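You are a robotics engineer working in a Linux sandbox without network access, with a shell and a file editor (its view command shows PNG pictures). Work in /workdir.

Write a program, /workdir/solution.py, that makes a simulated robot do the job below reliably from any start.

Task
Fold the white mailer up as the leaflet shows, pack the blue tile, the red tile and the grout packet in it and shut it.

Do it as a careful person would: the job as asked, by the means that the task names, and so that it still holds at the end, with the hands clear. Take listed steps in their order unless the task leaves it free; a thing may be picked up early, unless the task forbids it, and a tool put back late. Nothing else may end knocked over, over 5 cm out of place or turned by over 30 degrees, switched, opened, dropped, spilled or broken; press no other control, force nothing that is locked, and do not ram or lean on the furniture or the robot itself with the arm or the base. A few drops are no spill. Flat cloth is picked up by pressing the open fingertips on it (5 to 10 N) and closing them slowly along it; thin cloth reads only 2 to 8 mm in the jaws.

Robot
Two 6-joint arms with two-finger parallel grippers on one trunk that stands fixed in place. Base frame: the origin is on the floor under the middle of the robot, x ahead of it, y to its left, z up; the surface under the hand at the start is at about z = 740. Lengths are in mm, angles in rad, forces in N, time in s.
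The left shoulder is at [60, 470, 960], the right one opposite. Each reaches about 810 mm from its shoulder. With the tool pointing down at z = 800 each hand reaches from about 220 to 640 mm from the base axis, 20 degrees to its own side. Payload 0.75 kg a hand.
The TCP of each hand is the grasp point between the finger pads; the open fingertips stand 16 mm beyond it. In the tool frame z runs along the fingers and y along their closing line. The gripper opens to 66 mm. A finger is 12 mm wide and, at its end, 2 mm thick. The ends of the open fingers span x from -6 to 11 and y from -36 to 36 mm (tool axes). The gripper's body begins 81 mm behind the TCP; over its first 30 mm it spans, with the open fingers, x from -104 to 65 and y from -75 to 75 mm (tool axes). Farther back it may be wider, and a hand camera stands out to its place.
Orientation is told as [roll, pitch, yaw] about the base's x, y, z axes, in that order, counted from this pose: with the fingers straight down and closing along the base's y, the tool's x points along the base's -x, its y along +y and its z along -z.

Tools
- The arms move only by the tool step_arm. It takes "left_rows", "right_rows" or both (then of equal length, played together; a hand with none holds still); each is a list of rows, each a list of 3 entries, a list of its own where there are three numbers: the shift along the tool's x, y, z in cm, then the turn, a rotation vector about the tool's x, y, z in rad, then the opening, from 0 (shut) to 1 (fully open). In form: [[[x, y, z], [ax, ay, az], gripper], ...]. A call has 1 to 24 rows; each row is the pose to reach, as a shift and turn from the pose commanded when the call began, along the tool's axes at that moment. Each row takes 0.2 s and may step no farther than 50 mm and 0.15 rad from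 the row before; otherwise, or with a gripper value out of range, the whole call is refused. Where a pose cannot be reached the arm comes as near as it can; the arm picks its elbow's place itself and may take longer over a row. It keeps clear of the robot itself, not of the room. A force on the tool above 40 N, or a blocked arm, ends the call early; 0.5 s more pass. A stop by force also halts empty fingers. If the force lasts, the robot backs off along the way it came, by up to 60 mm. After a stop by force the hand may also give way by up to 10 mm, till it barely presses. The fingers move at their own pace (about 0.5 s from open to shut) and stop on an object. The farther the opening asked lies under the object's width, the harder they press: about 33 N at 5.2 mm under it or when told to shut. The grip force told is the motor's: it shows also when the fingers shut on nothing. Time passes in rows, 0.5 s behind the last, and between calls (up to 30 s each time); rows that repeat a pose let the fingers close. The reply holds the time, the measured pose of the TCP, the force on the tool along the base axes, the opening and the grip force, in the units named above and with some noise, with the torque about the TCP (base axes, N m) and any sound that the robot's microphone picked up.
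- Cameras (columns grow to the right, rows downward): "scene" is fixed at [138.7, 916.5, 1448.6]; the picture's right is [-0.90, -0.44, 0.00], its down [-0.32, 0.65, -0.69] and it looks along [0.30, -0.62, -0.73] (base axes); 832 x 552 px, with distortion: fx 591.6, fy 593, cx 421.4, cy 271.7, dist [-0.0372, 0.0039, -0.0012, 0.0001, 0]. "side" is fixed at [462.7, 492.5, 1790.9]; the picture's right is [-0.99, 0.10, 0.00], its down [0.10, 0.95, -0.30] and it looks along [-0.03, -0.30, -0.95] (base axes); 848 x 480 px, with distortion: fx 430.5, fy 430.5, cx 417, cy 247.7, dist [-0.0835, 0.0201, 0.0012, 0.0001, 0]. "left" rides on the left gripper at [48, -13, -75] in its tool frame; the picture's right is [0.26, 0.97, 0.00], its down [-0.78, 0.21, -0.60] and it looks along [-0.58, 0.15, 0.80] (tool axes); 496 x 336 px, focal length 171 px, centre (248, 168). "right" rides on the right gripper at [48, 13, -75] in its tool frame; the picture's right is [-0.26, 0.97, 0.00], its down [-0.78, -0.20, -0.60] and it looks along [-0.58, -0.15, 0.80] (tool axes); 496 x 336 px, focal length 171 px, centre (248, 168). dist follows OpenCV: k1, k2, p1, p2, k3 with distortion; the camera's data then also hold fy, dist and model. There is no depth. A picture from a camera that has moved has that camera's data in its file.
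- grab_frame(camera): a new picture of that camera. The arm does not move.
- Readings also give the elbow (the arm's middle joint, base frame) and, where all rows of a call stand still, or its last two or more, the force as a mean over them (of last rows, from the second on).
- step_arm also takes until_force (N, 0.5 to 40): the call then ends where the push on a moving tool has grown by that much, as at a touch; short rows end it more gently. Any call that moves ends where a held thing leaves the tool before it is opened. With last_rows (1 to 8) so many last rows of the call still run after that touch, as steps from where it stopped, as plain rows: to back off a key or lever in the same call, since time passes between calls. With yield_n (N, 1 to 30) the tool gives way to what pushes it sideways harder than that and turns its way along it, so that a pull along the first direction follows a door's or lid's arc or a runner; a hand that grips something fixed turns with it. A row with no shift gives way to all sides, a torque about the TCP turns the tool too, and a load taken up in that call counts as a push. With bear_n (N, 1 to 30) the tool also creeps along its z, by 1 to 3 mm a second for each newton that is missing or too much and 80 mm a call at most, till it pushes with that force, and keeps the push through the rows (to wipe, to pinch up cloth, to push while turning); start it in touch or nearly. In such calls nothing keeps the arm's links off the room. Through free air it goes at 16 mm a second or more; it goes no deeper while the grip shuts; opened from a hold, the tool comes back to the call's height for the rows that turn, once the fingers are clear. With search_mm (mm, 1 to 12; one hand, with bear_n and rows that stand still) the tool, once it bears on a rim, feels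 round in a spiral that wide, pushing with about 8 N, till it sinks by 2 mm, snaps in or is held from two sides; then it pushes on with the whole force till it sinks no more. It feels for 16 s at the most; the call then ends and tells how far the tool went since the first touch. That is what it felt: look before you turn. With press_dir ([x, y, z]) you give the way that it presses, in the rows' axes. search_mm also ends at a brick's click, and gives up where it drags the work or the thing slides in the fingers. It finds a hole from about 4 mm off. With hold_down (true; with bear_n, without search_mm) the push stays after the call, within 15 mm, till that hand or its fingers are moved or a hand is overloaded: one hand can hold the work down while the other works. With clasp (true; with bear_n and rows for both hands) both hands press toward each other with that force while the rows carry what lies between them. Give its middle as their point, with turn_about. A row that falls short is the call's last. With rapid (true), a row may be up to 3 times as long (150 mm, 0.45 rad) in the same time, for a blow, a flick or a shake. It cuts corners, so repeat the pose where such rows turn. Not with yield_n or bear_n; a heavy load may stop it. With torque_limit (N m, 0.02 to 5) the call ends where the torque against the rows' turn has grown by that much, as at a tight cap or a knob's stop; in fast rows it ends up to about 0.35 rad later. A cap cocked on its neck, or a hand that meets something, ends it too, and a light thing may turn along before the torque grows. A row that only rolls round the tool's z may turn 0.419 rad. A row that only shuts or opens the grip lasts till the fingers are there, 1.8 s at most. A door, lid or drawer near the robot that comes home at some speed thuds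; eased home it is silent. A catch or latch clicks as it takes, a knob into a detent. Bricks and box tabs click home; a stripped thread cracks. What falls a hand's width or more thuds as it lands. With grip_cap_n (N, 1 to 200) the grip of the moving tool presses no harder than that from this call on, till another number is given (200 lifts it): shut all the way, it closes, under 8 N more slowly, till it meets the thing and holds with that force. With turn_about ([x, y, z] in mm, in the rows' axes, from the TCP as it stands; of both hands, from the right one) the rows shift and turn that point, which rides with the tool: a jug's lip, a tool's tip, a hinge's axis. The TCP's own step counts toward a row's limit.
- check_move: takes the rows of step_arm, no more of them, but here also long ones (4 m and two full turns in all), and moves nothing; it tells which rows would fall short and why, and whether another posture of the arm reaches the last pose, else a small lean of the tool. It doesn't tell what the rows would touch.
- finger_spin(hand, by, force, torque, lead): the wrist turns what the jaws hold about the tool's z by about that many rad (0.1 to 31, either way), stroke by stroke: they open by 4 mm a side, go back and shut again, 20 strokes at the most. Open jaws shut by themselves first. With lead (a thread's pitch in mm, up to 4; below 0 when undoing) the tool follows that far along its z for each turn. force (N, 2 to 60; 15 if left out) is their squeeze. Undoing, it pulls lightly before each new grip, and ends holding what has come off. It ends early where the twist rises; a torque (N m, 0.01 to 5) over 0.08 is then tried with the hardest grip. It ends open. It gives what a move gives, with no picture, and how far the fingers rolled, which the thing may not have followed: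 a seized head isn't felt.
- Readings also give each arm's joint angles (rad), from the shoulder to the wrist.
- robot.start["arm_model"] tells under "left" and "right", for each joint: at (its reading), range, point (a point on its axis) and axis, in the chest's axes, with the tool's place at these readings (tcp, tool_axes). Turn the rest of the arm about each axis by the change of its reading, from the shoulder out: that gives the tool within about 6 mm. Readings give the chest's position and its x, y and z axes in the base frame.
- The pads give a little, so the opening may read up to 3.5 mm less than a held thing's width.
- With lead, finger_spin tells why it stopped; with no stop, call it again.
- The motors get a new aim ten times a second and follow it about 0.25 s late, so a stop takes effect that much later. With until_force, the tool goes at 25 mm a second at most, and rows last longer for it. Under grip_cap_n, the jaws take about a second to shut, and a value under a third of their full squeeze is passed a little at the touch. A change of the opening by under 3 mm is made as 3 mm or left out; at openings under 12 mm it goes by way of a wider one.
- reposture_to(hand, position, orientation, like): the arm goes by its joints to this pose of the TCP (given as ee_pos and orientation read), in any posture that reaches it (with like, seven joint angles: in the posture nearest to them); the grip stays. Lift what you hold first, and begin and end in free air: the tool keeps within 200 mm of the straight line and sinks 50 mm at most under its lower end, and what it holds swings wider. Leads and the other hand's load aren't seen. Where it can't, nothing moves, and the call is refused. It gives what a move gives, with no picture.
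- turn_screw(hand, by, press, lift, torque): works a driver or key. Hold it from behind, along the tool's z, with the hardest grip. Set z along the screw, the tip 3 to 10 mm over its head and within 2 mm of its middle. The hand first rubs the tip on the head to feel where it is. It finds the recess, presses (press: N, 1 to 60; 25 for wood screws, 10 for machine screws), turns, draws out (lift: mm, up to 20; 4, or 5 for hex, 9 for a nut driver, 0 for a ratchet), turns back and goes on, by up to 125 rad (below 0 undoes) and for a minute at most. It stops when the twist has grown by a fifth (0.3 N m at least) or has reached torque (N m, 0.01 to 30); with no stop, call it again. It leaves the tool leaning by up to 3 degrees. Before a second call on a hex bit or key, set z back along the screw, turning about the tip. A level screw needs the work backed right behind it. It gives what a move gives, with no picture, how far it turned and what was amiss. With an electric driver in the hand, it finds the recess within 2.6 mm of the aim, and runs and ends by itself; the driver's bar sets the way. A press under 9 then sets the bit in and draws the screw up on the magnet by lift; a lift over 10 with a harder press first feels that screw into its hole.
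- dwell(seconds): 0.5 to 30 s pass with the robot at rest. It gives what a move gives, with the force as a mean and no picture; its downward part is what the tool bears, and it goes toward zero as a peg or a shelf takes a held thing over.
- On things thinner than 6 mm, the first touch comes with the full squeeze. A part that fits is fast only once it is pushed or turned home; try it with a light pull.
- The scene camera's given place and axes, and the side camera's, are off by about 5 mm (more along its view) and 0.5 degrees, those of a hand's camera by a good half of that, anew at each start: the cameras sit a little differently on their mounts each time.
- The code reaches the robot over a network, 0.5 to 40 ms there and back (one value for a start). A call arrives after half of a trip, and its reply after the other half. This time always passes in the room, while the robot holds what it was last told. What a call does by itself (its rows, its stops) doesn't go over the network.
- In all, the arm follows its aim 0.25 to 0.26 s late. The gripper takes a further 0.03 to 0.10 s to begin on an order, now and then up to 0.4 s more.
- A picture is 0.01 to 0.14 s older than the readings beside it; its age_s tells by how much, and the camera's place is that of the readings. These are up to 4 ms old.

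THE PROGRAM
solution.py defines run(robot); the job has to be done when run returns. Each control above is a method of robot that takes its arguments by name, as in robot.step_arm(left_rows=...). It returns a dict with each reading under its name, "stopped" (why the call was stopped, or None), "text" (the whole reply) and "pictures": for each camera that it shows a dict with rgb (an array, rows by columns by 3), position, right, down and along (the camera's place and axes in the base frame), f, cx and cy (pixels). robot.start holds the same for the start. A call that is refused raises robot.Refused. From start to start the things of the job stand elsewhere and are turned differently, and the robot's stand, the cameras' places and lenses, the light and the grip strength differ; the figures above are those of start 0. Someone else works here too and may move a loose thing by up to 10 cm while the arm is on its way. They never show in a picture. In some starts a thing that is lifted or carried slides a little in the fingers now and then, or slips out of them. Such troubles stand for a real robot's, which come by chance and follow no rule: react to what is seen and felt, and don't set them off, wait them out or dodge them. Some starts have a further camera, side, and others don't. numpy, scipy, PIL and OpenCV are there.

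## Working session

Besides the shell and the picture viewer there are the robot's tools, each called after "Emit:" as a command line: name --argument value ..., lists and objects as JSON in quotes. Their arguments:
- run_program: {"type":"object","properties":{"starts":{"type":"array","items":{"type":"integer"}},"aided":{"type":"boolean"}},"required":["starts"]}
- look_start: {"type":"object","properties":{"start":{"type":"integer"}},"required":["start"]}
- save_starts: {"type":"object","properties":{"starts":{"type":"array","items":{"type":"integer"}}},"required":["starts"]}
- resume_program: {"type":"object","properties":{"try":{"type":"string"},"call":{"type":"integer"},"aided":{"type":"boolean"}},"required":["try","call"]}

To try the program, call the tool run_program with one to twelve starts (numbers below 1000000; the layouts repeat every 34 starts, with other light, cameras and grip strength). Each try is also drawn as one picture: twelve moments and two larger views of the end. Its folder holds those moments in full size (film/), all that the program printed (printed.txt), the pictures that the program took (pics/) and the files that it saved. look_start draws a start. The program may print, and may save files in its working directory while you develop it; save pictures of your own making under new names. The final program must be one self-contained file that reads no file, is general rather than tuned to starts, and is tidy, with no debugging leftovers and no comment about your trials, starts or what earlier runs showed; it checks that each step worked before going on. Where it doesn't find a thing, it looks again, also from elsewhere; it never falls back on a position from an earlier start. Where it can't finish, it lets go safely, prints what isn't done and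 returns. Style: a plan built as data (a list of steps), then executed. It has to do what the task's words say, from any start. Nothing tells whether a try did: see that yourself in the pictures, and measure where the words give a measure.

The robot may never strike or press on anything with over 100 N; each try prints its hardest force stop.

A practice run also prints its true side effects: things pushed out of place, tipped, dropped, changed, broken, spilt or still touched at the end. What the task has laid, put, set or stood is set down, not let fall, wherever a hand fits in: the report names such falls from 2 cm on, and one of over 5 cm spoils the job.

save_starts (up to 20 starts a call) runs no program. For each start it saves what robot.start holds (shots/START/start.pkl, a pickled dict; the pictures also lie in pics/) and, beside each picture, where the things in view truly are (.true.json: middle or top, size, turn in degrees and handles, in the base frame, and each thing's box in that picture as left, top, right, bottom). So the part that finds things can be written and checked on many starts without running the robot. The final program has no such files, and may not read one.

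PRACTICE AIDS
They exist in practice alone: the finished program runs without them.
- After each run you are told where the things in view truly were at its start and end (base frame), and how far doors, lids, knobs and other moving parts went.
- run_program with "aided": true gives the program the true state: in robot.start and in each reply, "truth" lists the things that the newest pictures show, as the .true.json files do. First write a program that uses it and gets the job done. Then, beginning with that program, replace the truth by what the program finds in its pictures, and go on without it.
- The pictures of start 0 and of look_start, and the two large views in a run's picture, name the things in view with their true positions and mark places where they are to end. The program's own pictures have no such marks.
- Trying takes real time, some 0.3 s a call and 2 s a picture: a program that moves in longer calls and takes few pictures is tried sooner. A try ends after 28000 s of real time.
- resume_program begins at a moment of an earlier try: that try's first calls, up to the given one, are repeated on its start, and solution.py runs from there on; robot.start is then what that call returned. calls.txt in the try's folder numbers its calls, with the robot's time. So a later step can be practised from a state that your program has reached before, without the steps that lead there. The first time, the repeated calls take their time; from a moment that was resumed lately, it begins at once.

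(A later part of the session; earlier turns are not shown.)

Emit:
run_program --starts '[3091,3065,3061,3062,3064,3090,3093]' --aided true

```text
start 3091: the program ran to its end; ended at 345 s after 142 calls; force stops 0; side effects: none; picture: runs/080_start3091/film.png
truly, at the start (base frame, mm): white mailer middle [334.0, 156.0, 741.0], turned -123.0 degrees; blue tile middle [629.0, -143.0, 758.0], turned 62.0 degrees; white mailer inside top [338.0, 153.0, 742.0], turned -123.0 degrees; red tile middle [556.0, -100.0, 759.0], turned 62.0 degrees; grout packet middle [482.0, -57.0, 760.0], turned 57.0 degrees; white mailer right back ear middle [347.0, 3.0, 741.0], turned to 0.1 degrees (shut 90.0, open 0.0); white mailer right lid wing middle [433.0, -43.0, 741.0], turned to -0.0 degrees (shut 90.0, open 0.0); white mailer right inner wall middle [225.0, -14.0, 741.0], turned to -0.0 degrees (shut 90.0, open 0.0); white mailer right wall top middle [244.0, 16.0, 741.0], turned to -0.0 degrees (shut 90.0, open 0.0); white mailer right outer wall middle [264.0, 46.0, 741.0], turned to 0.1 degrees (shut 90.0, open 0.0); white mailer front wall middle [255.0, 207.0, 741.0], turned to 0.0 degrees (shut 90.0, open 0.0); sample board middle [556.0, -100.0, 746.0], turned 60.0 degrees; white mailer back wall middle [414.0, 104.0, 741.0], turned to 0.0 degrees (shut 90.0, open 0.0); white mailer lid middle [493.0, 53.0, 741.0], turned to -0.0 degrees (shut 90.0, open 0.0); white mailer left outer wall middle [405.0, 265.0, 741.0], turned to -0.1 degrees (shut 90.0, open 0.0); white mailer right front ear middle [190.0, 105.0, 741.0], turned to 0.1 degrees (shut 90.0, open 0.0)
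truly, at the end (base frame, mm): white mailer middle [334.0, 156.0, 741.0], turned -123.0 degrees; blue tile middle [629.0, -143.0, 758.0], turned 62.0 degrees; white mailer inside top [338.0, 153.0, 742.0], turned -123.0 degrees; red tile middle [556.0, -100.0, 759.0], turned 62.0 degrees; grout packet middle [482.0, -57.0, 760.0], turned 57.0 degrees; white mailer left front ear middle [321.0, 308.0, 741.0], turned to -0.0 degrees (shut 90.0, open 0.0); white mailer left inner wall middle [444.0, 325.0, 741.0], turned to 0.0 degrees (shut 90.0, open 0.0); white mailer left wall top middle [425.0, 295.0, 741.0], turned to 0.0 degrees (shut 90.0, open 0.0); white mailer left outer wall middle [405.0, 265.0, 741.0], turned to -0.1 degrees (shut 90.0, open 0.0); white mailer right lid wing middle [433.0, -43.0, 741.0], turned to -0.0 degrees (shut 90.0, open 0.0); white mailer right inner wall middle [225.0, -14.0, 741.0], turned to -0.0 degrees (shut 90.0, open 0.0); white mailer right back ear middle [347.0, 3.0, 741.0], turned to 0.1 degrees (shut 90.0, open 0.0); sample board middle [556.0, -100.0, 746.0], turned 60.0 degrees; white mailer front wall middle [255.0, 207.0, 741.0], turned to 0.0 degrees (shut 90.0, open 0.0); white mailer right wall top middle [244.0, 16.0, 741.0], turned to -0.0 degrees (shut 90.0, open 0.0); white mailer left back ear middle [478.0, 206.0, 741.0], turned to -0.0 degrees (shut 90.0, open 0.0)
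truly, parts that move: white mailer right back ear turns from 90 (shut) to 0 (open) degrees: 0.1 at the start, 0.1 to 0.1 on the way, 0.1 at the end; white mailer right lid wing turns from 90 (shut) to 0 (open) degrees: -0 at the start, -0 to -0 on the way, -0 at the end; white mailer right inner wall turns from 90 (shut) to 0 (open) degrees: -0 at the start, -0 to -0 on the way, -0 at the end; white mailer right wall top turns from 90 (shut) to 0 (open) degrees: -0 at the start, -0 to -0 on the way, -0 at the end; white mailer right outer wall turns from 90 (shut) to 0 (open) degrees: 0.1 at the start, 0.1 to 0.1 on the way, 0.1 at the end; white mailer front wall turns from 90 (shut) to 0 (open) degrees: 0 at the start, 0 to 0 on the way, 0 at the end; white mailer back wall turns from 90 (shut) to 0 (open) degrees: 0 at the start, 0 to 0 on the way, 0 at the end; white mailer lid turns from 90 (shut) to 0 (open) degrees: -0 at the start, -0 to -0 on the way, -0 at the end
Could not slide the mailer between the hands: the right hand's views of the mailer do not agree
Could not slide the mailer between the hands: the right hand's views of the mailer do not agree
Could not slide the mailer between the hands: the right hand's views of the mailer do not agree
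Could not slide the mailer between the hands: the right hand's views of the mailer do not agree
Could not slide the mailer between the hands: the right hand's views of the mailer do not agree
Not done: slide the mailer between the hands; sight the mailer with the right hand; crease the left front ear; crease the left back ear; crease the right back ear; crease the right front ear; crease the front wall; crease the back wall; crease the left side; stand the walls up; lay the lid back; roll in the left side; raise the right side; roll in the right side; set the box straight; pack the blue tile; pack the red tile; pack the grout packet; set the packed box straight; fold the wings in; tuck the flap in; press the lid shut

start 3065: the program ran to its end; ended at 1043 s after 642 calls; force stops 0; side effects: none; picture: runs/080_start3065/film.png
truly, at the start (base frame, mm): white mailer middle [388.0, 224.0, 741.0], turned -92.0 degrees; blue tile middle [483.0, -228.0, 757.0], turned -29.0 degrees; white mailer inside top [392.0, 223.0, 742.0], turned -92.0 degrees; red tile middle [528.0, -156.0, 757.0], turned -29.0 degrees; grout packet middle [572.0, -83.0, 758.0], turned -34.0 degrees; white mailer right front ear middle [290.0, 106.0, 741.0], turned to -0.0 degrees (shut 90.0, open 0.0); white mailer right outer wall middle [383.0, 94.0, 741.0], turned to 0.0 degrees (shut 90.0, open 0.0); white mailer front wall middle [293.0, 227.0, 741.0], turned to 0.0 degrees (shut 90.0, open 0.0); white mailer right wall top middle [381.0, 57.0, 741.0], turned to 0.0 degrees (shut 90.0, open 0.0); white mailer right inner wall middle [380.0, 22.0, 741.0], turned to 0.0 degrees (shut 90.0, open 0.0); white mailer right back ear middle [476.0, 100.0, 741.0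], turned to 0.0 degrees (shut 90.0, open 0.0); white mailer left front ear middle [299.0, 348.0, 741.0], turned to -0.0 degrees (shut 90.0, open 0.0); white mailer back wall middle [483.0, 220.0, 741.0], turned to -0.0 degrees (shut 90.0, open 0.0); white mailer left outer wall middle [392.0, 354.0, 741.0], turned to -0.0 degrees (shut 90.0, open 0.0)
truly, at the end (base frame, mm): white mailer left wall top middle [361.0, 374.0, 809.0], turned to 89.0 degrees (shut 90.0, open 0.0); white mailer left outer wall middle [361.0, 376.0, 775.0], turned to 89.6 degrees (shut 90.0, open 0.0); white mailer left lid wing middle [361.0, 368.0, 781.0], turned to 89.0 degrees (shut 90.0, open 0.0); white mailer left inner wall middle [361.0, 371.0, 776.0], turned to 90.6 degrees (shut 90.0, open 0.0); white mailer lid middle [364.0, 280.0, 807.0], turned to 90.8 degrees (shut 90.0, open 0.0); white mailer front wall middle [302.0, 278.0, 775.0], turned to 89.2 degrees (shut 90.0, open 0.0); white mailer tuck flap middle [304.0, 278.0, 774.0], turned to 88.8 degrees (shut 90.0, open 0.0); white mailer back wall middle [424.0, 282.0, 775.0], turned to 91.1 degrees (shut 90.0, open 0.0); sample board middle [528.0, -156.0, 744.0], turned -31.0 degrees; white mailer right wall top middle [367.0, 186.0, 809.0], turned to 88.2 degrees (shut 90.0, open 0.0); white mailer right lid wing middle [366.0, 192.0, 781.0], turned to 88.6 degrees (shut 90.0, open 0.0); white mailer right inner wall middle [366.0, 189.0, 776.0], turned to 91.7 degrees (shut 90.0, open 0.0); white mailer right outer wall middle [367.0, 184.0, 775.0], turned to 89.6 degrees (shut 90.0, open 0.0)
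truly, parts that move: white mailer right front ear turns from 90 (shut) to 0 (open) degrees: -0 at the start, -0 to 145.4 on the way, 89.6 at the end; white mailer right outer wall turns from 90 (shut) to 0 (open) degrees: 0 at the start, -1.9 to 90.3 on the way, 89.6 at the end; white mailer front wall turns from 90 (shut) to 0 (open) degrees: 0 at the start, -0.1 to 91.7 on the way, 89.2 at the end; white mailer right wall top turns from 90 (shut) to 0 (open) degrees: 0 at the start, -0.3 to 100.1 on the way, 88.2 at the end; white mailer right inner wall turns from 90 (shut) to 0 (open) degrees: 0 at the start, 0 to 107.5 on the way, 91.7 at the end; white mailer right back ear turns from 90 (shut) to 0 (open) degrees: 0 at the start, 0 to 144 on the way, 89.6 at the end; white mailer left front ear turns from 90 (shut) to 0 (open) degrees: -0 at the start, -0 to 144.5 on the way, 89.6 at the end; white mailer back wall turns from 90 (shut) to 0 (open) degrees: -0 at the start, -0.1 to 91.7 on the way, 91.1 at the end
Could not lay the lid back: injected after lay_lid_back
Could not raise the right side: injected after raise_right_side
Could not fold the wings in: injected after fold_right_wing

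start 3061: the program ran to its end; ended at 988 s after 525 calls; force stops 1, the hardest at 57 N; side effects: none; picture: runs/080_start3061/film.png
truly, at the start (base frame, mm): white mailer middle [390.0, 321.0, 741.0], turned -90.0 degrees; blue tile middle [459.0, 5.0, 757.0], turned -127.0 degrees; white mailer inside top [394.0, 321.0, 742.0], turned -90.0 degrees; red tile middle [525.0, -48.0, 757.0], turned -127.0 degrees; grout packet middle [591.0, -101.0, 758.0], turned -132.0 degrees; white mailer back wall middle [486.0, 320.0, 741.0], turned to -0.0 degrees (shut 90.0, open 0.0); white mailer right inner wall middle [389.0, 119.0, 741.0], turned to 0.0 degrees (shut 90.0, open 0.0); white mailer right outer wall middle [390.0, 191.0, 741.0], turned to 0.0 degrees (shut 90.0, open 0.0); white mailer front wall middle [296.0, 321.0, 741.0], turned to 0.0 degrees (shut 90.0, open 0.0); white mailer right back ear middle [483.0, 200.0, 741.0], turned to 0.0 degrees (shut 90.0, open 0.0); sample board middle [525.0, -48.0, 744.0], turned -129.0 degrees; white mailer right wall top middle [390.0, 155.0, 741.0], turned to 0.0 degrees (shut 90.0, open 0.0); white mailer right front ear middle [296.0, 201.0, 741.0], turned to -0.0 degrees (shut 90.0, open 0.0); white mailer left outer wall middle [391.0, 451.0, 741.0], turned to -0.0 degrees (shut 90.0, open 0.0); white mailer left back ear middle [485.0, 441.0, 741.0], turned to 0.0 degrees (shut 90.0, open 0.0); white mailer lid middle [579.0, 320.0, 741.0], turned to 0.0 degrees (shut 90.0, open 0.0)
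truly, at the end (base frame, mm): white mailer middle [370.0, 265.0, 750.0], turned -92.0 degrees; blue tile middle [459.0, 5.0, 757.0], turned -127.0 degrees; white mailer inside top [374.0, 265.0, 751.0], turned -92.0 degrees; red tile middle [525.0, -48.0, 757.0], turned -127.0 degrees; grout packet middle [591.0, -101.0, 758.0], turned -132.0 degrees; white mailer right front ear middle [313.0, 160.0, 800.0], turned to 62.5 degrees (shut 90.0, open 0.0); white mailer right wall top middle [366.0, 98.0, 750.0], turned to 0.6 degrees (shut 90.0, open 0.0); white mailer right inner wall middle [365.0, 63.0, 751.0], turned to 0.7 degrees (shut 90.0, open 0.0); white mailer right outer wall middle [367.0, 135.0, 750.0], turned to 0.1 degrees (shut 90.0, open 0.0); white mailer left front ear middle [320.0, 367.0, 800.0], turned to 73.9 degrees (shut 90.0, open 0.0); white mailer front wall middle [294.0, 267.0, 789.0], turned to 53.0 degrees (shut 90.0, open 0.0); white mailer left inner wall middle [386.0, 390.0, 833.0], turned to 0.6 degrees (shut 90.0, open 0.0); white mailer right back ear middle [444.0, 161.0, 779.0], turned to 72.6 degrees (shut 90.0, open 0.0); white mailer left wall top middle [382.0, 406.0, 801.0], turned to 69.2 degrees (shut 90.0, open 0.0); white mailer left outer wall middle [377.0, 384.0, 775.0], turned to 46.3 degrees (shut 90.0, open 0.0); white mailer left back ear middle [449.0, 364.0, 779.0], turned to 72.9 degrees (shut 90.0, open 0.0)
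truly, parts that move: white mailer back wall turns from 90 (shut) to 0 (open) degrees: -0 at the start, -0.1 to 91.7 on the way, 38.1 at the end; white mailer right inner wall turns from 90 (shut) to 0 (open) degrees: 0 at the start, 0 to 1.7 on the way, 0.7 at the end; white mailer right outer wall turns from 90 (shut) to 0 (open) degrees: 0 at the start, -3.1 to 3.9 on the way, 0.1 at the end; white mailer front wall turns from 90 (shut) to 0 (open) degrees: 0 at the start, -0.6 to 91.7 on the way, 53 at the end; white mailer right back ear turns from 90 (shut) to 0 (open) degrees: 0 at the start, 0 to 143.6 on the way, 72.6 at the end; white mailer right wall top turns from 90 (shut) to 0 (open) degrees: 0 at the start, -0.3 to 1.1 on the way, 0.6 at the end; white mailer right front ear turns from 90 (shut) to 0 (open) degrees: -0 at the start, -0 to 145.4 on the way, 62.5 at the end; white mailer left outer wall turns from 90 (shut) to 0 (open) degrees: -0 at the start, -0 to 103.3 on the way, 46.3 at the end
Could not roll in the left side: injected at rolled
Could not roll in the left side: stopped in row 11 (left hand): the force on the tool passed its limit at 57 N (the readings are from after the stop); the commanded pose is now the measured one
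Could not stand the walls up: the left hand has no room to work
Could not stand the walls up: the left hand has no room to work
Could not stand the walls up: the left hand has no room to work
Could not stand the walls up: the left hand has no room to work
Could not stand the walls up: the left hand has no room to work
Not done: stand the walls up; lay the lid back; roll in the left side; raise the right side; roll in the right side; set the box straight; pack the blue tile; pack the red tile; pack the grout packet; set the packed box straight; fold the wings in; tuck the flap in; press the lid shut

start 3062: the program ran to its end; ended at 958 s after 440 calls; force stops 0; side effects: none; picture: runs/080_start3062/film.png
truly, at the start (base frame, mm): white mailer middle [321.0, 255.0, 741.0], turned -92.0 degrees; blue tile middle [444.0, -240.0, 757.0], turned -2.0 degrees; white mailer inside top [325.0, 255.0, 742.0], turned -92.0 degrees; red tile middle [449.0, -155.0, 757.0], turned -2.0 degrees; grout packet middle [454.0, -70.0, 758.0], turned -7.0 degrees; white mailer right outer wall middle [317.0, 125.0, 741.0], turned to 0.0 degrees (shut 90.0, open 0.0); white mailer right wall top middle [315.0, 89.0, 741.0], turned to 0.0 degrees (shut 90.0, open 0.0); white mailer right back ear middle [410.0, 131.0, 741.0], turned to 0.0 degrees (shut 90.0, open 0.0); white mailer right front ear middle [223.0, 138.0, 741.0], turned to -0.0 degrees (shut 90.0, open 0.0); white mailer right inner wall middle [314.0, 53.0, 741.0], turned to 0.0 degrees (shut 90.0, open 0.0); white mailer back wall middle [416.0, 252.0, 741.0], turned to -0.0 degrees (shut 90.0, open 0.0); white mailer front wall middle [226.0, 258.0, 741.0], turned to 0.0 degrees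 (shut 90.0, open 0.0); sample board middle [449.0, -155.0, 744.0], turned -4.0 degrees; white mailer right lid wing middle [507.0, 135.0, 741.0], turned to 0.0 degrees (shut 90.0, open 0.0); white mailer lid middle [510.0, 249.0, 741.0], turned to 0.0 degrees (shut 90.0, open 0.0); white mailer left outer wall middle [325.0, 385.0, 741.0], turned to -0.0 degrees (shut 90.0, open 0.0)
truly, at the end (base frame, mm): white mailer middle [316.0, 96.0, 794.0], turned -86.0 degrees; blue tile middle [444.0, -240.0, 757.0], turned -2.0 degrees; red tile middle [449.0, -155.0, 757.0], turned -2.0 degrees; grout packet middle [454.0, -70.0, 758.0], turned -7.0 degrees; white mailer right inner wall middle [331.0, -105.0, 796.0], turned to 1.2 degrees (shut 90.0, open 0.0); white mailer right wall top middle [327.0, -70.0, 795.0], turned to 1.2 degrees (shut 90.0, open 0.0); sample board middle [449.0, -155.0, 744.0], turned -4.0 degrees; white mailer right outer wall middle [324.0, -33.0, 795.0], turned to 0.6 degrees (shut 90.0, open 0.0); white mailer right front ear middle [335.0, -2.0, 841.0], turned to 77.2 degrees (shut 90.0, open 0.0); white mailer right back ear middle [368.0, -2.0, 779.0], turned to 73.9 degrees (shut 90.0, open 0.0); white mailer left wall top middle [370.0, 194.0, 826.0], turned to 89.0 degrees (shut 90.0, open 0.0); white mailer left outer wall middle [340.0, 194.0, 810.0], turned to 89.6 degrees (shut 90.0, open 0.0); white mailer left inner wall middle [341.0, 189.0, 811.0], turned to 90.8 degrees (shut 90.0, open 0.0); white mailer left back ear middle [356.0, 193.0, 779.0], turned to 89.5 degrees (shut 90.0, open 0.0); white mailer left lid wing middle [459.0, 219.0, 761.0], turned to 0.1 degrees (shut 90.0, open 0.0); white mailer right lid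 wing middle [473.0, -8.0, 761.0], turned to 0.3 degrees (shut 90.0, open 0.0)
truly, parts that move: white mailer right outer wall turns from 90 (shut) to 0 (open) degrees: 0 at the start, -4.4 to 9.4 on the way, 0.6 at the end; white mailer right wall top turns from 90 (shut) to 0 (open) degrees: 0 at the start, -0.4 to 9.3 on the way, 1.2 at the end; white mailer right back ear turns from 90 (shut) to 0 (open) degrees: 0 at the start, 0 to 146.1 on the way, 73.9 at the end; white mailer right front ear turns from 90 (shut) to 0 (open) degrees: -0 at the start, -0 to 146.7 on the way, 77.2 at the end; white mailer right inner wall turns from 90 (shut) to 0 (open) degrees: 0 at the start, 0 to 9.7 on the way, 1.2 at the end; white mailer back wall turns from 90 (shut) to 0 (open) degrees: -0 at the start, -0.2 to 91.8 on the way, 88.4 at the end; white mailer front wall turns from 90 (shut) to 0 (open) degrees: 0 at the start, -0.4 to 91.7 on the way, 88.8 at the end; white mailer right lid wing turns from 90 (shut) to 0 (open) degrees: 0 at the start, 0 to 0.5 on the way, 0.3 at the end
Could not stand the walls up: injected after stand_front_wall
Could not raise the right side: injected after take_right_side
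Could not raise the right side: the mailer does not look as it should
Could not raise the right side: the mailer does not look as it should
Could not raise the right side: the mailer does not look as it should
Could not raise the right side: the mailer does not look as it should
Not done: raise the right side; roll in the right side; set the box straight; pack the blue tile; pack the red tile; pack the grout packet; set the packed box straight; fold the wings in; tuck the flap in; press the lid shut

start 3064: the program ran to its end; ended at 1077 s after 642 calls; force stops 0; side effects: none; picture: runs/080_start3064/film.png
truly, at the start (base frame, mm): white mailer middle [347.0, 235.0, 741.0], turned -98.0 degrees; blue tile middle [442.0, -256.0, 757.0], turned 15.0 degrees; white mailer inside top [351.0, 235.0, 742.0], turned -98.0 degrees; red tile middle [423.0, -173.0, 757.0], turned 15.0 degrees; grout packet middle [404.0, -91.0, 758.0], turned 10.0 degrees; sample board middle [423.0, -173.0, 744.0], turned 13.0 degrees; white mailer right front ear middle [237.0, 130.0, 741.0], turned to -0.0 degrees (shut 90.0, open 0.0); white mailer right outer wall middle [328.0, 107.0, 741.0], turned to 0.0 degrees (shut 90.0, open 0.0); white mailer right wall top middle [322.0, 71.0, 741.0], turned to 0.0 degrees (shut 90.0, open 0.0); white mailer right inner wall middle [317.0, 35.0, 741.0], turned to 0.0 degrees (shut 90.0, open 0.0); white mailer front wall middle [253.0, 249.0, 741.0], turned to 0.0 degrees (shut 90.0, open 0.0); white mailer right back ear middle [422.0, 102.0, 741.0], turned to 0.0 degrees (shut 90.0, open 0.0); white mailer back wall middle [441.0, 221.0, 741.0], turned to -0.0 degrees (shut 90.0, open 0.0); white mailer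 right lid wing middle [518.0, 95.0, 741.0], turned to 0.0 degrees (shut 90.0, open 0.0); white mailer left front ear middle [272.0, 368.0, 741.0], turned to -0.0 degrees (shut 90.0, open 0.0); white mailer left outer wall middle [366.0, 364.0, 741.0], turned to -0.0 degrees (shut 90.0, open 0.0)
truly, at the end (base frame, mm): white mailer middle [368.0, 270.0, 741.0], turned -98.0 degrees; blue tile middle [442.0, -256.0, 757.0], turned 15.0 degrees; white mailer inside top [372.0, 269.0, 742.0], turned -98.0 degrees; red tile middle [423.0, -173.0, 757.0], turned 15.0 degrees; grout packet middle [404.0, -91.0, 758.0], turned 10.0 degrees; white mailer left wall top middle [381.0, 362.0, 809.0], turned to 88.3 degrees (shut 90.0, open 0.0); white mailer left outer wall middle [382.0, 365.0, 775.0], turned to 89.6 degrees (shut 90.0, open 0.0); white mailer left inner wall middle [381.0, 360.0, 776.0], turned to 92.0 degrees (shut 90.0, open 0.0); white mailer left lid wing middle [483.0, 368.0, 856.0], turned to 0.3 degrees (shut 90.0, open 0.0); sample board middle [423.0, -173.0, 744.0], turned 13.0 degrees; white mailer front wall middle [308.0, 278.0, 775.0], turned to 90.7 degrees (shut 90.0, open 0.0); white mailer lid middle [466.0, 256.0, 855.0], turned to -39.6 degrees (shut 90.0, open 0.0); white mailer back wall middle [429.0, 261.0, 775.0], turned to 90.1 degrees (shut 90.0, open 0.0); white mailer tuck flap middle [524.0, 248.0, 925.0], turned to -0.7 degrees (shut 90.0, open 0.0); white mailer right front ear middle [322.0, 180.0, 773.0], turned to 85.1 degrees (shut 90.0, open 0.0); white mailer right back ear middle [388.0, 169.0, 773.0], turned to 82.8 degrees (shut 90.0, open 0.0)
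truly, parts that move: white mailer right front ear turns from 90 (shut) to 0 (open) degrees: -0 at the start, -0 to 145.6 on the way, 85.1 at the end; white mailer right outer wall turns from 90 (shut) to 0 (open) degrees: 0 at the start, -0.7 to 89.4 on the way, 14.7 at the end; white mailer right wall top turns from 90 (shut) to 0 (open) degrees: 0 at the start, -0.2 to 105.9 on the way, 60.3 at the end; white mailer right inner wall turns from 90 (shut) to 0 (open) degrees: 0 at the start, 0 to 62.9 on the way, 31.9 at the end; white mailer front wall turns from 90 (shut) to 0 (open) degrees: 0 at the start, -0.3 to 91.7 on the way, 90.7 at the end; white mailer right back ear turns from 90 (shut) to 0 (open) degrees: 0 at the start, 0 to 145.3 on the way, 82.8 at the end; white mailer back wall turns from 90 (shut) to 0 (open) degrees: -0 at the start, -0.1 to 91.7 on the way, 90.1 at the end; white mailer right lid wing turns from 90 (shut) to 0 (open) degrees: 0 at the start, 0 to 0.6 on the way, 0.3 at the end
Could not stand the walls up: injected at in
Could not roll in the right side: injected at rolled
Could not roll in the right side: the right side is not between the fingers
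Could not roll in the right side: the right side is not between the fingers
Could not roll in the right side: the right side is not between the fingers
Could not roll in the right side: the right side is not between the fingers
Not done: roll in the right side; set the box straight; pack the blue tile; pack the red tile; pack the grout packet; set the packed box straight; fold the wings in; tuck the flap in; press the lid shut

start 3090: the program ran to its end; ended at 1015 s after 543 calls; force stops 1, the hardest at 60 N; side effects: none; picture: runs/080_start3090/film.png
truly, at the start (base frame, mm): white mailer middle [357.0, 188.0, 741.0], turned -62.0 degrees; blue tile middle [426.0, -144.0, 757.0], turned -153.0 degrees; white mailer inside top [361.0, 190.0, 742.0], turned -62.0 degrees; red tile middle [461.0, -221.0, 757.0], turned -153.0 degrees; grout packet middle [497.0, -298.0, 758.0], turned -158.0 degrees; sample board middle [461.0, -221.0, 744.0], turned -155.0 degrees; white mailer front wall middle [274.0, 144.0, 741.0], turned to 0.0 degrees (shut 90.0, open 0.0); white mailer right front ear middle [331.0, 38.0, 741.0], turned to -0.0 degrees (shut 90.0, open 0.0); white mailer right inner wall middle [452.0, 9.0, 741.0], turned to 0.0 degrees (shut 90.0, open 0.0); white mailer right wall top middle [435.0, 41.0, 741.0], turned to 0.0 degrees (shut 90.0, open 0.0); white mailer right outer wall middle [418.0, 73.0, 741.0], turned to 0.0 degrees (shut 90.0, open 0.0); white mailer left front ear middle [218.0, 251.0, 741.0], turned to -0.0 degrees (shut 90.0, open 0.0); white mailer left outer wall middle [296.0, 303.0, 741.0], turned to -0.0 degrees (shut 90.0, open 0.0); white mailer back wall middle [441.0, 233.0, 741.0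], turned to -0.0 degrees (shut 90.0, open 0.0); white mailer right back ear middle [496.0, 125.0, 741.0], turned to 0.0 degrees (shut 90.0, open 0.0); white mailer left wall top middle [279.0, 335.0, 741.0], turned to 0.0 degrees (shut 90.0, open 0.0)
truly, at the end (base frame, mm): white mailer middle [376.0, 254.0, 750.0], turned -87.0 degrees; blue tile middle [426.0, -144.0, 757.0], turned -153.0 degrees; white mailer inside top [380.0, 255.0, 751.0], turned -87.0 degrees; red tile middle [461.0, -221.0, 757.0], turned -153.0 degrees; grout packet middle [497.0, -298.0, 758.0], turned -158.0 degrees; white mailer right front ear middle [328.0, 147.0, 800.0], turned to 65.7 degrees (shut 90.0, open 0.0); white mailer right wall top middle [385.0, 88.0, 751.0], turned to 0.8 degrees (shut 90.0, open 0.0); white mailer right outer wall middle [383.0, 125.0, 750.0], turned to 0.3 degrees (shut 90.0, open 0.0); white mailer right inner wall middle [387.0, 53.0, 752.0], turned to 0.8 degrees (shut 90.0, open 0.0); white mailer left inner wall middle [381.0, 374.0, 828.0], turned to 28.9 degrees (shut 90.0, open 0.0); white mailer left front ear middle [318.0, 352.0, 801.0], turned to 74.8 degrees (shut 90.0, open 0.0); white mailer front wall middle [300.0, 250.0, 789.0], turned to 52.9 degrees (shut 90.0, open 0.0); white mailer right back ear middle [458.0, 157.0, 779.0], turned to 72.5 degrees (shut 90.0, open 0.0); white mailer left wall top middle [376.0, 397.0, 801.0], turned to 56.5 degrees (shut 90.0, open 0.0); white mailer left outer wall middle [373.0, 374.0, 775.0], turned to 46.3 degrees (shut 90.0, open 0.0); white mailer left back ear middle [447.0, 360.0, 780.0], turned to 73.4 degrees (shut 90.0, open 0.0)
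truly, parts that move: white mailer front wall turns from 90 (shut) to 0 (open) degrees: 0 at the start, 0 to 91.7 on the way, 52.9 at the end; white mailer right front ear turns from 90 (shut) to 0 (open) degrees: -0 at the start, -0 to 146.1 on the way, 65.7 at the end; white mailer right inner wall turns from 90 (shut) to 0 (open) degrees: 0 at the start, 0 to 1.6 on the way, 0.8 at the end; white mailer right wall top turns from 90 (shut) to 0 (open) degrees: 0 at the start, -0.3 to 1.1 on the way, 0.8 at the end; white mailer right outer wall turns from 90 (shut) to 0 (open) degrees: 0 at the start, -2.9 to 3.8 on the way, 0.3 at the end; white mailer left front ear turns from 90 (shut) to 0 (open) degrees: -0 at the start, -0 to 146.3 on the way, 74.8 at the end; white mailer left outer wall turns from 90 (shut) to 0 (open) degrees: -0 at the start, -0 to 109.7 on the way, 46.3 at the end; white mailer back wall turns from 90 (shut) to 0 (open) degrees: -0 at the start, -0 to 91.6 on the way, 38 at the end
Could not roll in the left side: injected at rolled
Could not roll in the left side: stopped in row 15 (left hand): the force on the tool passed its limit at 60 N (the readings are from after the stop); the commanded pose is now the measured one
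Could not stand the walls up: the left hand has no room to work
Could not stand the walls up: the left hand has no room to work
Could not stand the walls up: the left hand has no room to work
Could not stand the walls up: the left hand has no room to work
Could not stand the walls up: the left hand has no room to work
Not done: stand the walls up; lay the lid back; roll in the left side; raise the right side; roll in the right side; set the box straight; pack the blue tile; pack the red tile; pack the grout packet; set the packed box straight; fold the wings in; tuck the flap in; press the lid shut

start 3093: the program ran to its end; ended at 958 s after 590 calls; force stops 0; side effects: none; picture: runs/080_start3093/film.png
truly, at the start (base frame, mm): white mailer middle [386.0, 282.0, 741.0], turned -58.0 degrees; blue tile middle [364.0, -165.0, 757.0], turned -49.0 degrees; white mailer inside top [389.0, 284.0, 742.0], turned -58.0 degrees; red tile middle [429.0, -111.0, 757.0], turned -49.0 degrees; grout packet middle [495.0, -57.0, 758.0], turned -54.0 degrees; sample board middle [429.0, -111.0, 744.0], turned -51.0 degrees; white mailer front wall middle [305.0, 232.0, 741.0], turned to 0.0 degrees (shut 90.0, open 0.0); white mailer right outer wall middle [454.0, 172.0, 741.0], turned to 0.0 degrees (shut 90.0, open 0.0); white mailer right front ear middle [370.0, 130.0, 741.0], turned to -0.0 degrees (shut 90.0, open 0.0); white mailer back wall middle [466.0, 332.0, 741.0], turned to -0.0 degrees (shut 90.0, open 0.0); white mailer left outer wall middle [317.0, 393.0, 741.0], turned to -0.0 degrees (shut 90.0, open 0.0); white mailer left front ear middle [243.0, 336.0, 741.0], turned to -0.0 degrees (shut 90.0, open 0.0); white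 mailer right wall top middle [473.0, 141.0, 741.0], turned to 0.0 degrees (shut 90.0, open 0.0); white mailer right back ear middle [528.0, 229.0, 741.0], turned to 0.0 degrees (shut 90.0, open 0.0); white mailer right inner wall middle [492.0, 110.0, 741.0], turned to 0.0 degrees (shut 90.0, open 0.0); white mailer left wall top middle [298.0, 424.0, 741.0], turned to 0.0 degrees (shut 90.0, open 0.0)
truly, at the end (base frame, mm): white mailer left wall top middle [364.0, 370.0, 809.0], turned to 87.8 degrees (shut 90.0, open 0.0); white mailer left outer wall middle [364.0, 372.0, 775.0], turned to 89.6 degrees (shut 90.0, open 0.0); white mailer left lid wing middle [364.0, 364.0, 781.0], turned to 88.7 degrees (shut 90.0, open 0.0); white mailer left inner wall middle [364.0, 367.0, 776.0], turned to 92.1 degrees (shut 90.0, open 0.0); white mailer lid middle [362.0, 276.0, 807.0], turned to 90.8 degrees (shut 90.0, open 0.0); white mailer front wall middle [301.0, 277.0, 775.0], turned to 89.2 degrees (shut 90.0, open 0.0); white mailer tuck flap middle [303.0, 277.0, 774.0], turned to 88.8 degrees (shut 90.0, open 0.0); sample board middle [429.0, -111.0, 744.0], turned -51.0 degrees; white mailer back wall middle [423.0, 275.0, 775.0], turned to 91.1 degrees (shut 90.0, open 0.0); white mailer right wall top middle [361.0, 182.0, 809.0], turned to 87.4 degrees (shut 90.0, open 0.0); white mailer right lid wing middle [360.0, 188.0, 781.0], turned to 89.2 degrees (shut 90.0, open 0.0); white mailer right inner wall middle [361.0, 185.0, 776.0], turned to 91.9 degrees (shut 90.0, open 0.0); white mailer right outer wall middle [361.0, 180.0, 775.0], turned to 89.6 degrees (shut 90.0, open 0.0)
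truly, parts that move: white mailer front wall turns from 90 (shut) to 0 (open) degrees: 0 at the start, 0 to 91.7 on the way, 89.2 at the end; white mailer right outer wall turns from 90 (shut) to 0 (open) degrees: 0 at the start, -1.8 to 90.3 on the way, 89.6 at the end; white mailer right front ear turns from 90 (shut) to 0 (open) degrees: -0 at the start, -0 to 144 on the way, 89.5 at the end; white mailer back wall turns from 90 (shut) to 0 (open) degrees: -0 at the start, -0 to 91.1 on the way, 91.1 at the end; white mailer left outer wall turns from 90 (shut) to 0 (open) degrees: -0 at the start, -0 to 104.3 on the way, 89.6 at the end; white mailer left front ear turns from 90 (shut) to 0 (open) degrees: -0 at the start, -0 to 144.2 on the way, 89.6 at the end; white mailer right wall top turns from 90 (shut) to 0 (open) degrees: 0 at the start, -0.4 to 100.6 on the way, 87.4 at the end; white mailer right back ear turns from 90 (shut) to 0 (open) degrees: 0 at the start, 0 to 144.9 on the way, 89.5 at the end
Could not crease the back wall: injected after crease_wall back 70
Could not tuck the flap in: injected after tuck_in
```

```bash
cd /workdir; cat dev/parts/b_job.py dev/parts/c_start.py
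```

```text
# --------------------------------------------------------------------- job

U, V, W = np.eye(3)


def compass(bearing):
    return np.array([np.cos(bearing * DEG), np.sin(bearing * DEG), 0])


def slant(angle, towards):
    """The direction that leans from straight down towards another by so many degrees."""
    return np.sin(angle * DEG) * np.asarray(towards) - np.cos(angle * DEG) * W


def steps(first, last, size):
    return np.linspace(first, last, int(np.ceil(abs(last - first) / size)) + 1)


def between(keys, size):
    """Key rows of numbers with further rows between them, no number changing by more than size."""
    keys = np.array(keys, float)
    return np.concatenate([keys[:1]] + [np.linspace(a, b, int(np.abs((b - a) / size).max()) + 2)[1:]
                                        for a, b in zip(keys, keys[1:])])


def both_ways(*angles):
    return [s * angle for angle in angles for s in (1, -1) if angle or s > 0]


def raised(frame, height):
    return pose(None, height * W) @ frame


def lying_at(x, y, yaw, height=0.0):
    return pose(about_z(yaw), [x, y, TABLE + height])


def pad(opening, side=1):
    """The inner edge of one fingertip."""
    return TIP + [0, side * opening / 2, 0]


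def hovering(position, tilt=0, bearing=0, spin=0):
    """The pose of a hand that is spun about the vertical and then leans towards a bearing."""
    rotation = turn(tilt * DEG * compass(bearing - 90)) @ about_z(spin * DEG) @ DOWN
    return pose(rotation, np.add(position, TABLE * W) - rotation @ TIP)


PARKED = {"left": hovering([330, 520, 170]), "right": hovering([310, -290, 190])}


class Job:
    """What is known of the work, and the means of looking at it and getting at it."""

    def __init__(self, robot):
        self.rig = Rig(robot)
        self.belief = self.rig.belief
        self.cameras = (*self.rig.arms, *self.rig.fixed)
        self.things, self.ways, self.tries = {}, {}, Counter()
        self.last_seen = dict.fromkeys(GOODS, np.array([450, 0]))
        self.leaflet = np.zeros((0, 3))
        self.calibrated, self.locked = set(), set()
        self.work_place = self.board_home = self.board_aside = None
        self.lid_home = self.tippy = self.cramped = False

    def angle(self, crease):
        return self.belief.angles()[crease]

    def expect(self, angles, spread=5.0):
        for crease, angle in angles.items():
            self.belief.expect(crease, angle, spread)

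    def look(self, *cameras, measure=()):
        """Looks at the mailer (with all cameras if none is named), and tells how far it is from where it was."""
        belief, cameras = self.belief, cameras or self.cameras
        views, mean, cov = [self.rig.view(name) for name in cameras], belief.mean.copy(), belief.cov.copy()
        for radius in (0, 40, 120):
            if radius:
                views += [self.rig.view(name) for name in self.cameras if all(view.name != name for view in views)]
                belief.relocate([view for view in views if view.camera[2, 3] > TABLE + 220], radius)
            if belief.observe(views, measure):
                return np.abs(place(belief.base(mean), 100 * CUBE) - place(belief.base(), 100 * CUBE)).max()
            belief.mean, belief.cov = mean.copy(), cov.copy()
        raise Failure("the mailer does not look as it should")

    def at(self, position, pointing, closing, point=TIP):
        return hand_pose(self.belief.base(), position, pointing, np.asarray(closing, float), point)

    def local(self, name, angles=()):
        """A panel's frame in the mailer's, with some creases at other angles."""
        return unfold(np.eye(4), self.belief.angles() | dict(angles))[name]

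    def lying(self, *more):
        return [name for name, frame in self.belief.panels().items() if frame[2, 2] > 0.9] + list(more)

    def obstacles(self, angles=(), without=()):
        card = card_cloud(unfold(self.belief.base(), self.belief.angles() | dict(angles)), without)
        return np.concatenate([card] + [place(frame, block(name, max(SIZES[name]) // 25 + 2))
                                        for name, frame in self.things.items() if name not in without])

    def in_turn(self, task, options):
        """Some options, starting one further on each time that a task is tried."""
        options = list(options)
        first = self.tries[task] % len(options)
        self.tries[task] += 1
        return options[first:] + options[:first]

    def roomiest(self, hand, options, path, opening, without=(), shared=None, enough=20.0):
        """The option whose path (poses, each with the creases' angles then) keeps farthest from all else.

        The other arm counts only for the first few poses, if their number is given as shared."""
        other, clouds, best = self.rig.cloud(OTHER[hand]), None, (0.0, None)
        for option in options:
            poses, angles = zip(*path(option))
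            clouds = clouds or [np.r_[self.obstacles(a, without), other[:0 if shared and k >= shared else None]]
                                for k, a in enumerate(angles)]
            rows, room = self.rig.posture(hand, poses)
            weighed(self, hand, option, room, rows, opening, poses, clouds)
            if room > best[0]:
                room = min(room, *(self.rig.gap(hand, q, opening, cloud) for q, cloud in zip(rows, clouds)))
                best = max(best, (room, option), key=lambda pair: pair[0])
            if best[0] >= enough:
                break
        chosen(best)
        if best[1] is None:
            raise NoRoom(f"the {hand} hand has no room to work")
        return best[1]

    def approach(self, hand, options, path, opening, without=(), shared=None, enough=20.0):
        """Picks the roomiest option and takes the hand to the start of its path, again if the mailer has moved."""
        options = list(options)
        for _ in range(3):
            option = self.roomiest(hand, options, path, opening, without, shared, enough)
            poses = [tool for tool, _ in path(option)]
            self.go(hand, poses[0], opening, 2, poses[1:])
            if self.look(hand) < 15:
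                return option
        raise Failure("the mailer does not stay in its place")

    def go(self, hand, target, opening=None, rest=0, then=()):
        self.ways.pop(hand, None)
        travel = partial(self.rig.travel, hand, target, opening, self.obstacles(), rest, then)
        try:
            travel()
        except FellShort:
            travel()

    def back_off(self, hand, distance, lift=0, opening=None):
        self.ways.pop(hand, None)
        self.rig.move(hand, raised(self.rig.aimed(hand), lift) @ pose(None, -distance * W), opening, 15)

    def park(self, hand):
        if np.abs(self.rig.aimed(hand) - PARKED[hand]).max() > 20:
            self.go(hand, PARKED[hand], OPEN)
# -------------------------------------------------------------- setting out

# Poses to look from: position over the table, lean, its bearing and spin.
OVERVIEWS = [((320, 300, 260), 15, 180, 0), ((330, 200, 240), 20, 180, -20), ((380, 420, 240), 10, 90, -80),
             ((280, 380, 220), 10, 180, 0)]
LOOKOUTS = [("left", hovering([390, 70, 220], spin=-70)), ("left", hovering([330, 300, 270])),
            ("left", hovering([320, 40, 170], spin=-40)), ("right", hovering([330, -220, 200], spin=40)),
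            ("right", hovering([380, -130, 200], spin=-40)), ("left", hovering([420, 330, 250], spin=-100))]
# Views that bring out an arm's errors, with their positions taken from the blank's middle.
SURVEY = {"left": [((0, 0, 150), 0, 0, 0), ((120, 0, 90), 20, 180, 80), ((0, -80, 70), 35, -90, -60),
                   ((30, 120, 60), 35, 90, 60), ((-20, 0, 60), 35, 180, -130), ((0, 150, 50), 45, -90, -90),
                   ((60, 0, 60), 10, 0, 20)],
          "right": [((0, -200, 150), 30, 60, 60), ((0, -170, 80), 45, 70, 120), ((0, -170, 80), 45, 40, 0),
                    ((0, -200, 55), 40, 90, 70), ((100, -130, 90), 50, 75, -60)]}
# Places of the mailer at which both arms reach all that they have to, the best first.
WORK_PLACES = sorted(((x, y, -94 * DEG) for x in range(335, 376, 5) for y in range(245, 286, 5) if y + 0.6 * x <= 492),
                     key=lambda where: np.hypot(2 * (where[0] - 362), where[1] - 262))
BOX_PLACE, SIDE_PLACE = (358, 264, -92 * DEG), (350, 370, -84 * DEG)


def find_blank(job):
    """Finds the flat blank in the left hand's view, by a hint from any camera."""
    rig, belief = job.rig, job.belief
    mean, cov = belief.mean.copy(), belief.cov.copy()
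    for position, *attitude in OVERVIEWS:
        rig.travel("left", hovering(position, *attitude), rest=2)
        views = [rig.view(name) for name in ("left", *rig.fixed)]
        maps = [paleness(view) for view in views]
        for pale in (np.clip(sum(maps), -1, 1), *maps):
            belief.expect_at(*match_blank(pale), 40)
            belief.relocate(views[:1], 60)
            share = belief.fit(views[:1], WIDE_REACHES, True)
            note(job, f"blank {belief.matched.sum()}/{belief.seen.sum()} {where_mailer(job) * [1, 1, 1 / DEG]}")
            if share > 0.8 and belief.matched.sum() > 80:
                return
            belief.mean, belief.cov = mean.copy(), cov.copy()
    raise Failure("the mailer is not to be seen")


def calibrate(job, hand):
    """Learns where a hand and the fixed cameras truly are, from views of the flat blank."""
    rig, belief, arm, views = job.rig, job.belief, job.rig.arms[hand], []
    job.park(OTHER[hand])
    for shift, *attitude in SURVEY[hand]:
        with suppress(Failure):
            job.go(hand, hovering(np.r_[belief.mean[:2], 0] + shift, *attitude), OPEN, 2)
            views.append(rig.view(hand))
    if len(views) < 3:
        raise Failure(f"the {hand} hand does not get over the mailer")
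    before, first = (belief.mean.copy(), belief.cov.copy(), arm.mount), belief.PARTS[hand].start
    arm.mount = seat_camera(arm.mount, [view.picture for view in views], arm.width)
    guess = belief.search(views[:3], first + np.arange(9, 12), np.mgrid[-2:3, -2:3, -2:3].reshape(3, -1).T * 3 * DEG, 8)
    for index, spread in enumerate(ARM_SPREAD, first):
        belief.reset(index, 0, spread)
    if not job.calibrated:
        belief.expect_at(*where_mailer(job), 60)
    shares = [belief.fit([view], WIDE_REACHES, True, None if k else guess) for k, view in enumerate(views)]
    note(job, f"calibrated {[int(100 * s) for s in shares]} {arm.mount[:3, 3] - before[2][:3, 3]} {belief.errors(hand)[:3]} {belief.errors(hand)[6:12] / DEG}")
    if np.percentile(shares, 25) < 0.8:
        belief.mean, belief.cov, arm.mount = before
        raise Failure(f"the {hand} hand's views of the mailer do not agree")
    job.calibrated.add(hand)
    job.park(hand)
    for view in map(rig.view, rig.fixed):
        mean, cov = belief.mean.copy(), belief.cov.copy()
        turns = np.mgrid[-3:4, -3:4].reshape(2, -1).T * 0.6 * DEG @ view.camera[:3, :2].T
        guess = belief.search([view], belief.PARTS[view.name].start + np.arange(3, 6), turns, 4)
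        if belief.fit([view], learn=True, guess=guess) < 0.7:
            belief.mean, belief.cov = mean, cov
        note(job, f"calibrated {view.name} {belief.matched.sum()}/{belief.seen.sum()}")


def covers(frame, size, spot):
    return (np.abs(place(inverse(frame), [*spot[:2], TABLE]))[:2] < np.divide(size[:2], 2)).all()


def in_mailer(job, spot):
    return covers(job.belief.base(), (2 * HALF_LENGTH, 2 * HALF_WIDTH), spot)


def sight(job, name, views):
    """Notes where some views show a thing, and tells whether they do."""
    spot = spot_thing(name, views, job.last_seen[name])
    if spot is None:
        return False
    height = SIZES["board"][2] * ("board" not in job.things or covers(job.things["board"], SIZES["board"], spot))
    frame, shown = fit_thing(name, views, lying_at(*spot, 0, BERTHS[name][2] if in_mailer(job, spot) else height))
    note(job, f"sight {shown:.2f}", thing=(name, frame))
    if shown > 0.6:
        job.last_seen[name] = spot
        job.things[name] = min((frame, frame @ pose(about_z(np.pi))),
                               key=lambda turned: angle_between(turned, job.things.get(name, frame)))
    return shown > 0.6


def find_things(job, *names):
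    """Looks from one place after another until some things have all been seen."""
    for hand, lookout in LOOKOUTS:
        if hand in job.calibrated:
            job.park(OTHER[hand])
            job.go(hand, lookout, OPEN, 2)
            views = [job.rig.view(name) for name in (hand, *job.rig.fixed)]
            names = [name for name in names if not sight(job, name, views)]
            if not names:
                return
    raise Failure(f"the {names[0]} is not to be seen")


def survey(job):
    """Finds the blank, the goods, the board that they lie on and the leaflet's foot."""
    job.park("right")
    if "left" not in job.calibrated:
        find_blank(job)
        calibrate(job, "left")
    white = 0
    for position, *attitude in ((380, 430, 230), 0, 0, 10), ((400, 220, 230), 0, 0, -15):
        job.go("left", hovering(position, *attitude), rest=2)
        white = white + paleness(job.rig.view("left"))
    cells = GRID[(cv2.morphologyEx(white, cv2.MORPH_OPEN, np.ones((4, 4))) > 0.3) & (GRID[..., 0] > 560)]
    find_things(job, *GOODS)
    goods = np.array([job.things[name][:2, 3] for name in GOODS])
    row = np.linalg.svd(goods - goods.mean(0))[2][0]
    job.things["board"] = job.board_home = lying_at(*goods.mean(0), np.arctan2(-row[0], row[1]))
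    job.leaflet = cells[cKDTree(job.obstacles()[:, :2]).query(cells)[0] > 25]
    lay_out(job)


def clearance(job, places, board=None):
    """How near the mailer comes to the board and to the leaflet in some places."""
    board = job.things["board"] if board is None else board
    card = card_cloud(unfold(np.eye(4), job.belief.angles())) * [1, 1, 0]
    card = np.concatenate([place(lying_at(*where), card) for where in places])
    return (box_distance(place(inverse(board), card), np.zeros(3), np.multiply(SIZES["board"], [0.5, 0.5, 50])),
            cKDTree(job.leaflet).query(card[card[:, 0] > 500, :2], distance_upper_bound=60)[0].min(initial=60))


def lay_out(job):
    """Picks the place to work at, and the least shift of the board that leaves room there."""
    rooms = np.array([min(clearance(job, [where])[1], 9) for where in WORK_PLACES])
    places = [where for where, room in zip(WORK_PLACES, rooms) if room >= rooms.max() - 2]
    headings = [heading for heading in (U, -U, V, -V) if job.board_home[1, :3] @ heading < -0.4]
    for distance, heading, job.work_place in product((0, 20, 30, *range(50, 160, 15)), headings, places):
        job.board_aside = job.board_home @ pose(None, distance * heading)
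        if clearance(job, [job.work_place], job.board_aside)[0] > (18 if distance else 10):
            return


def where_mailer(job):
    return job.belief.mean[[0, 1, 5]]


def in_place(job, slack=1.0):
    return (np.abs(where_mailer(job) - job.work_place) < slack * np.array([4, 4, 1.2 * DEG])).all()
```

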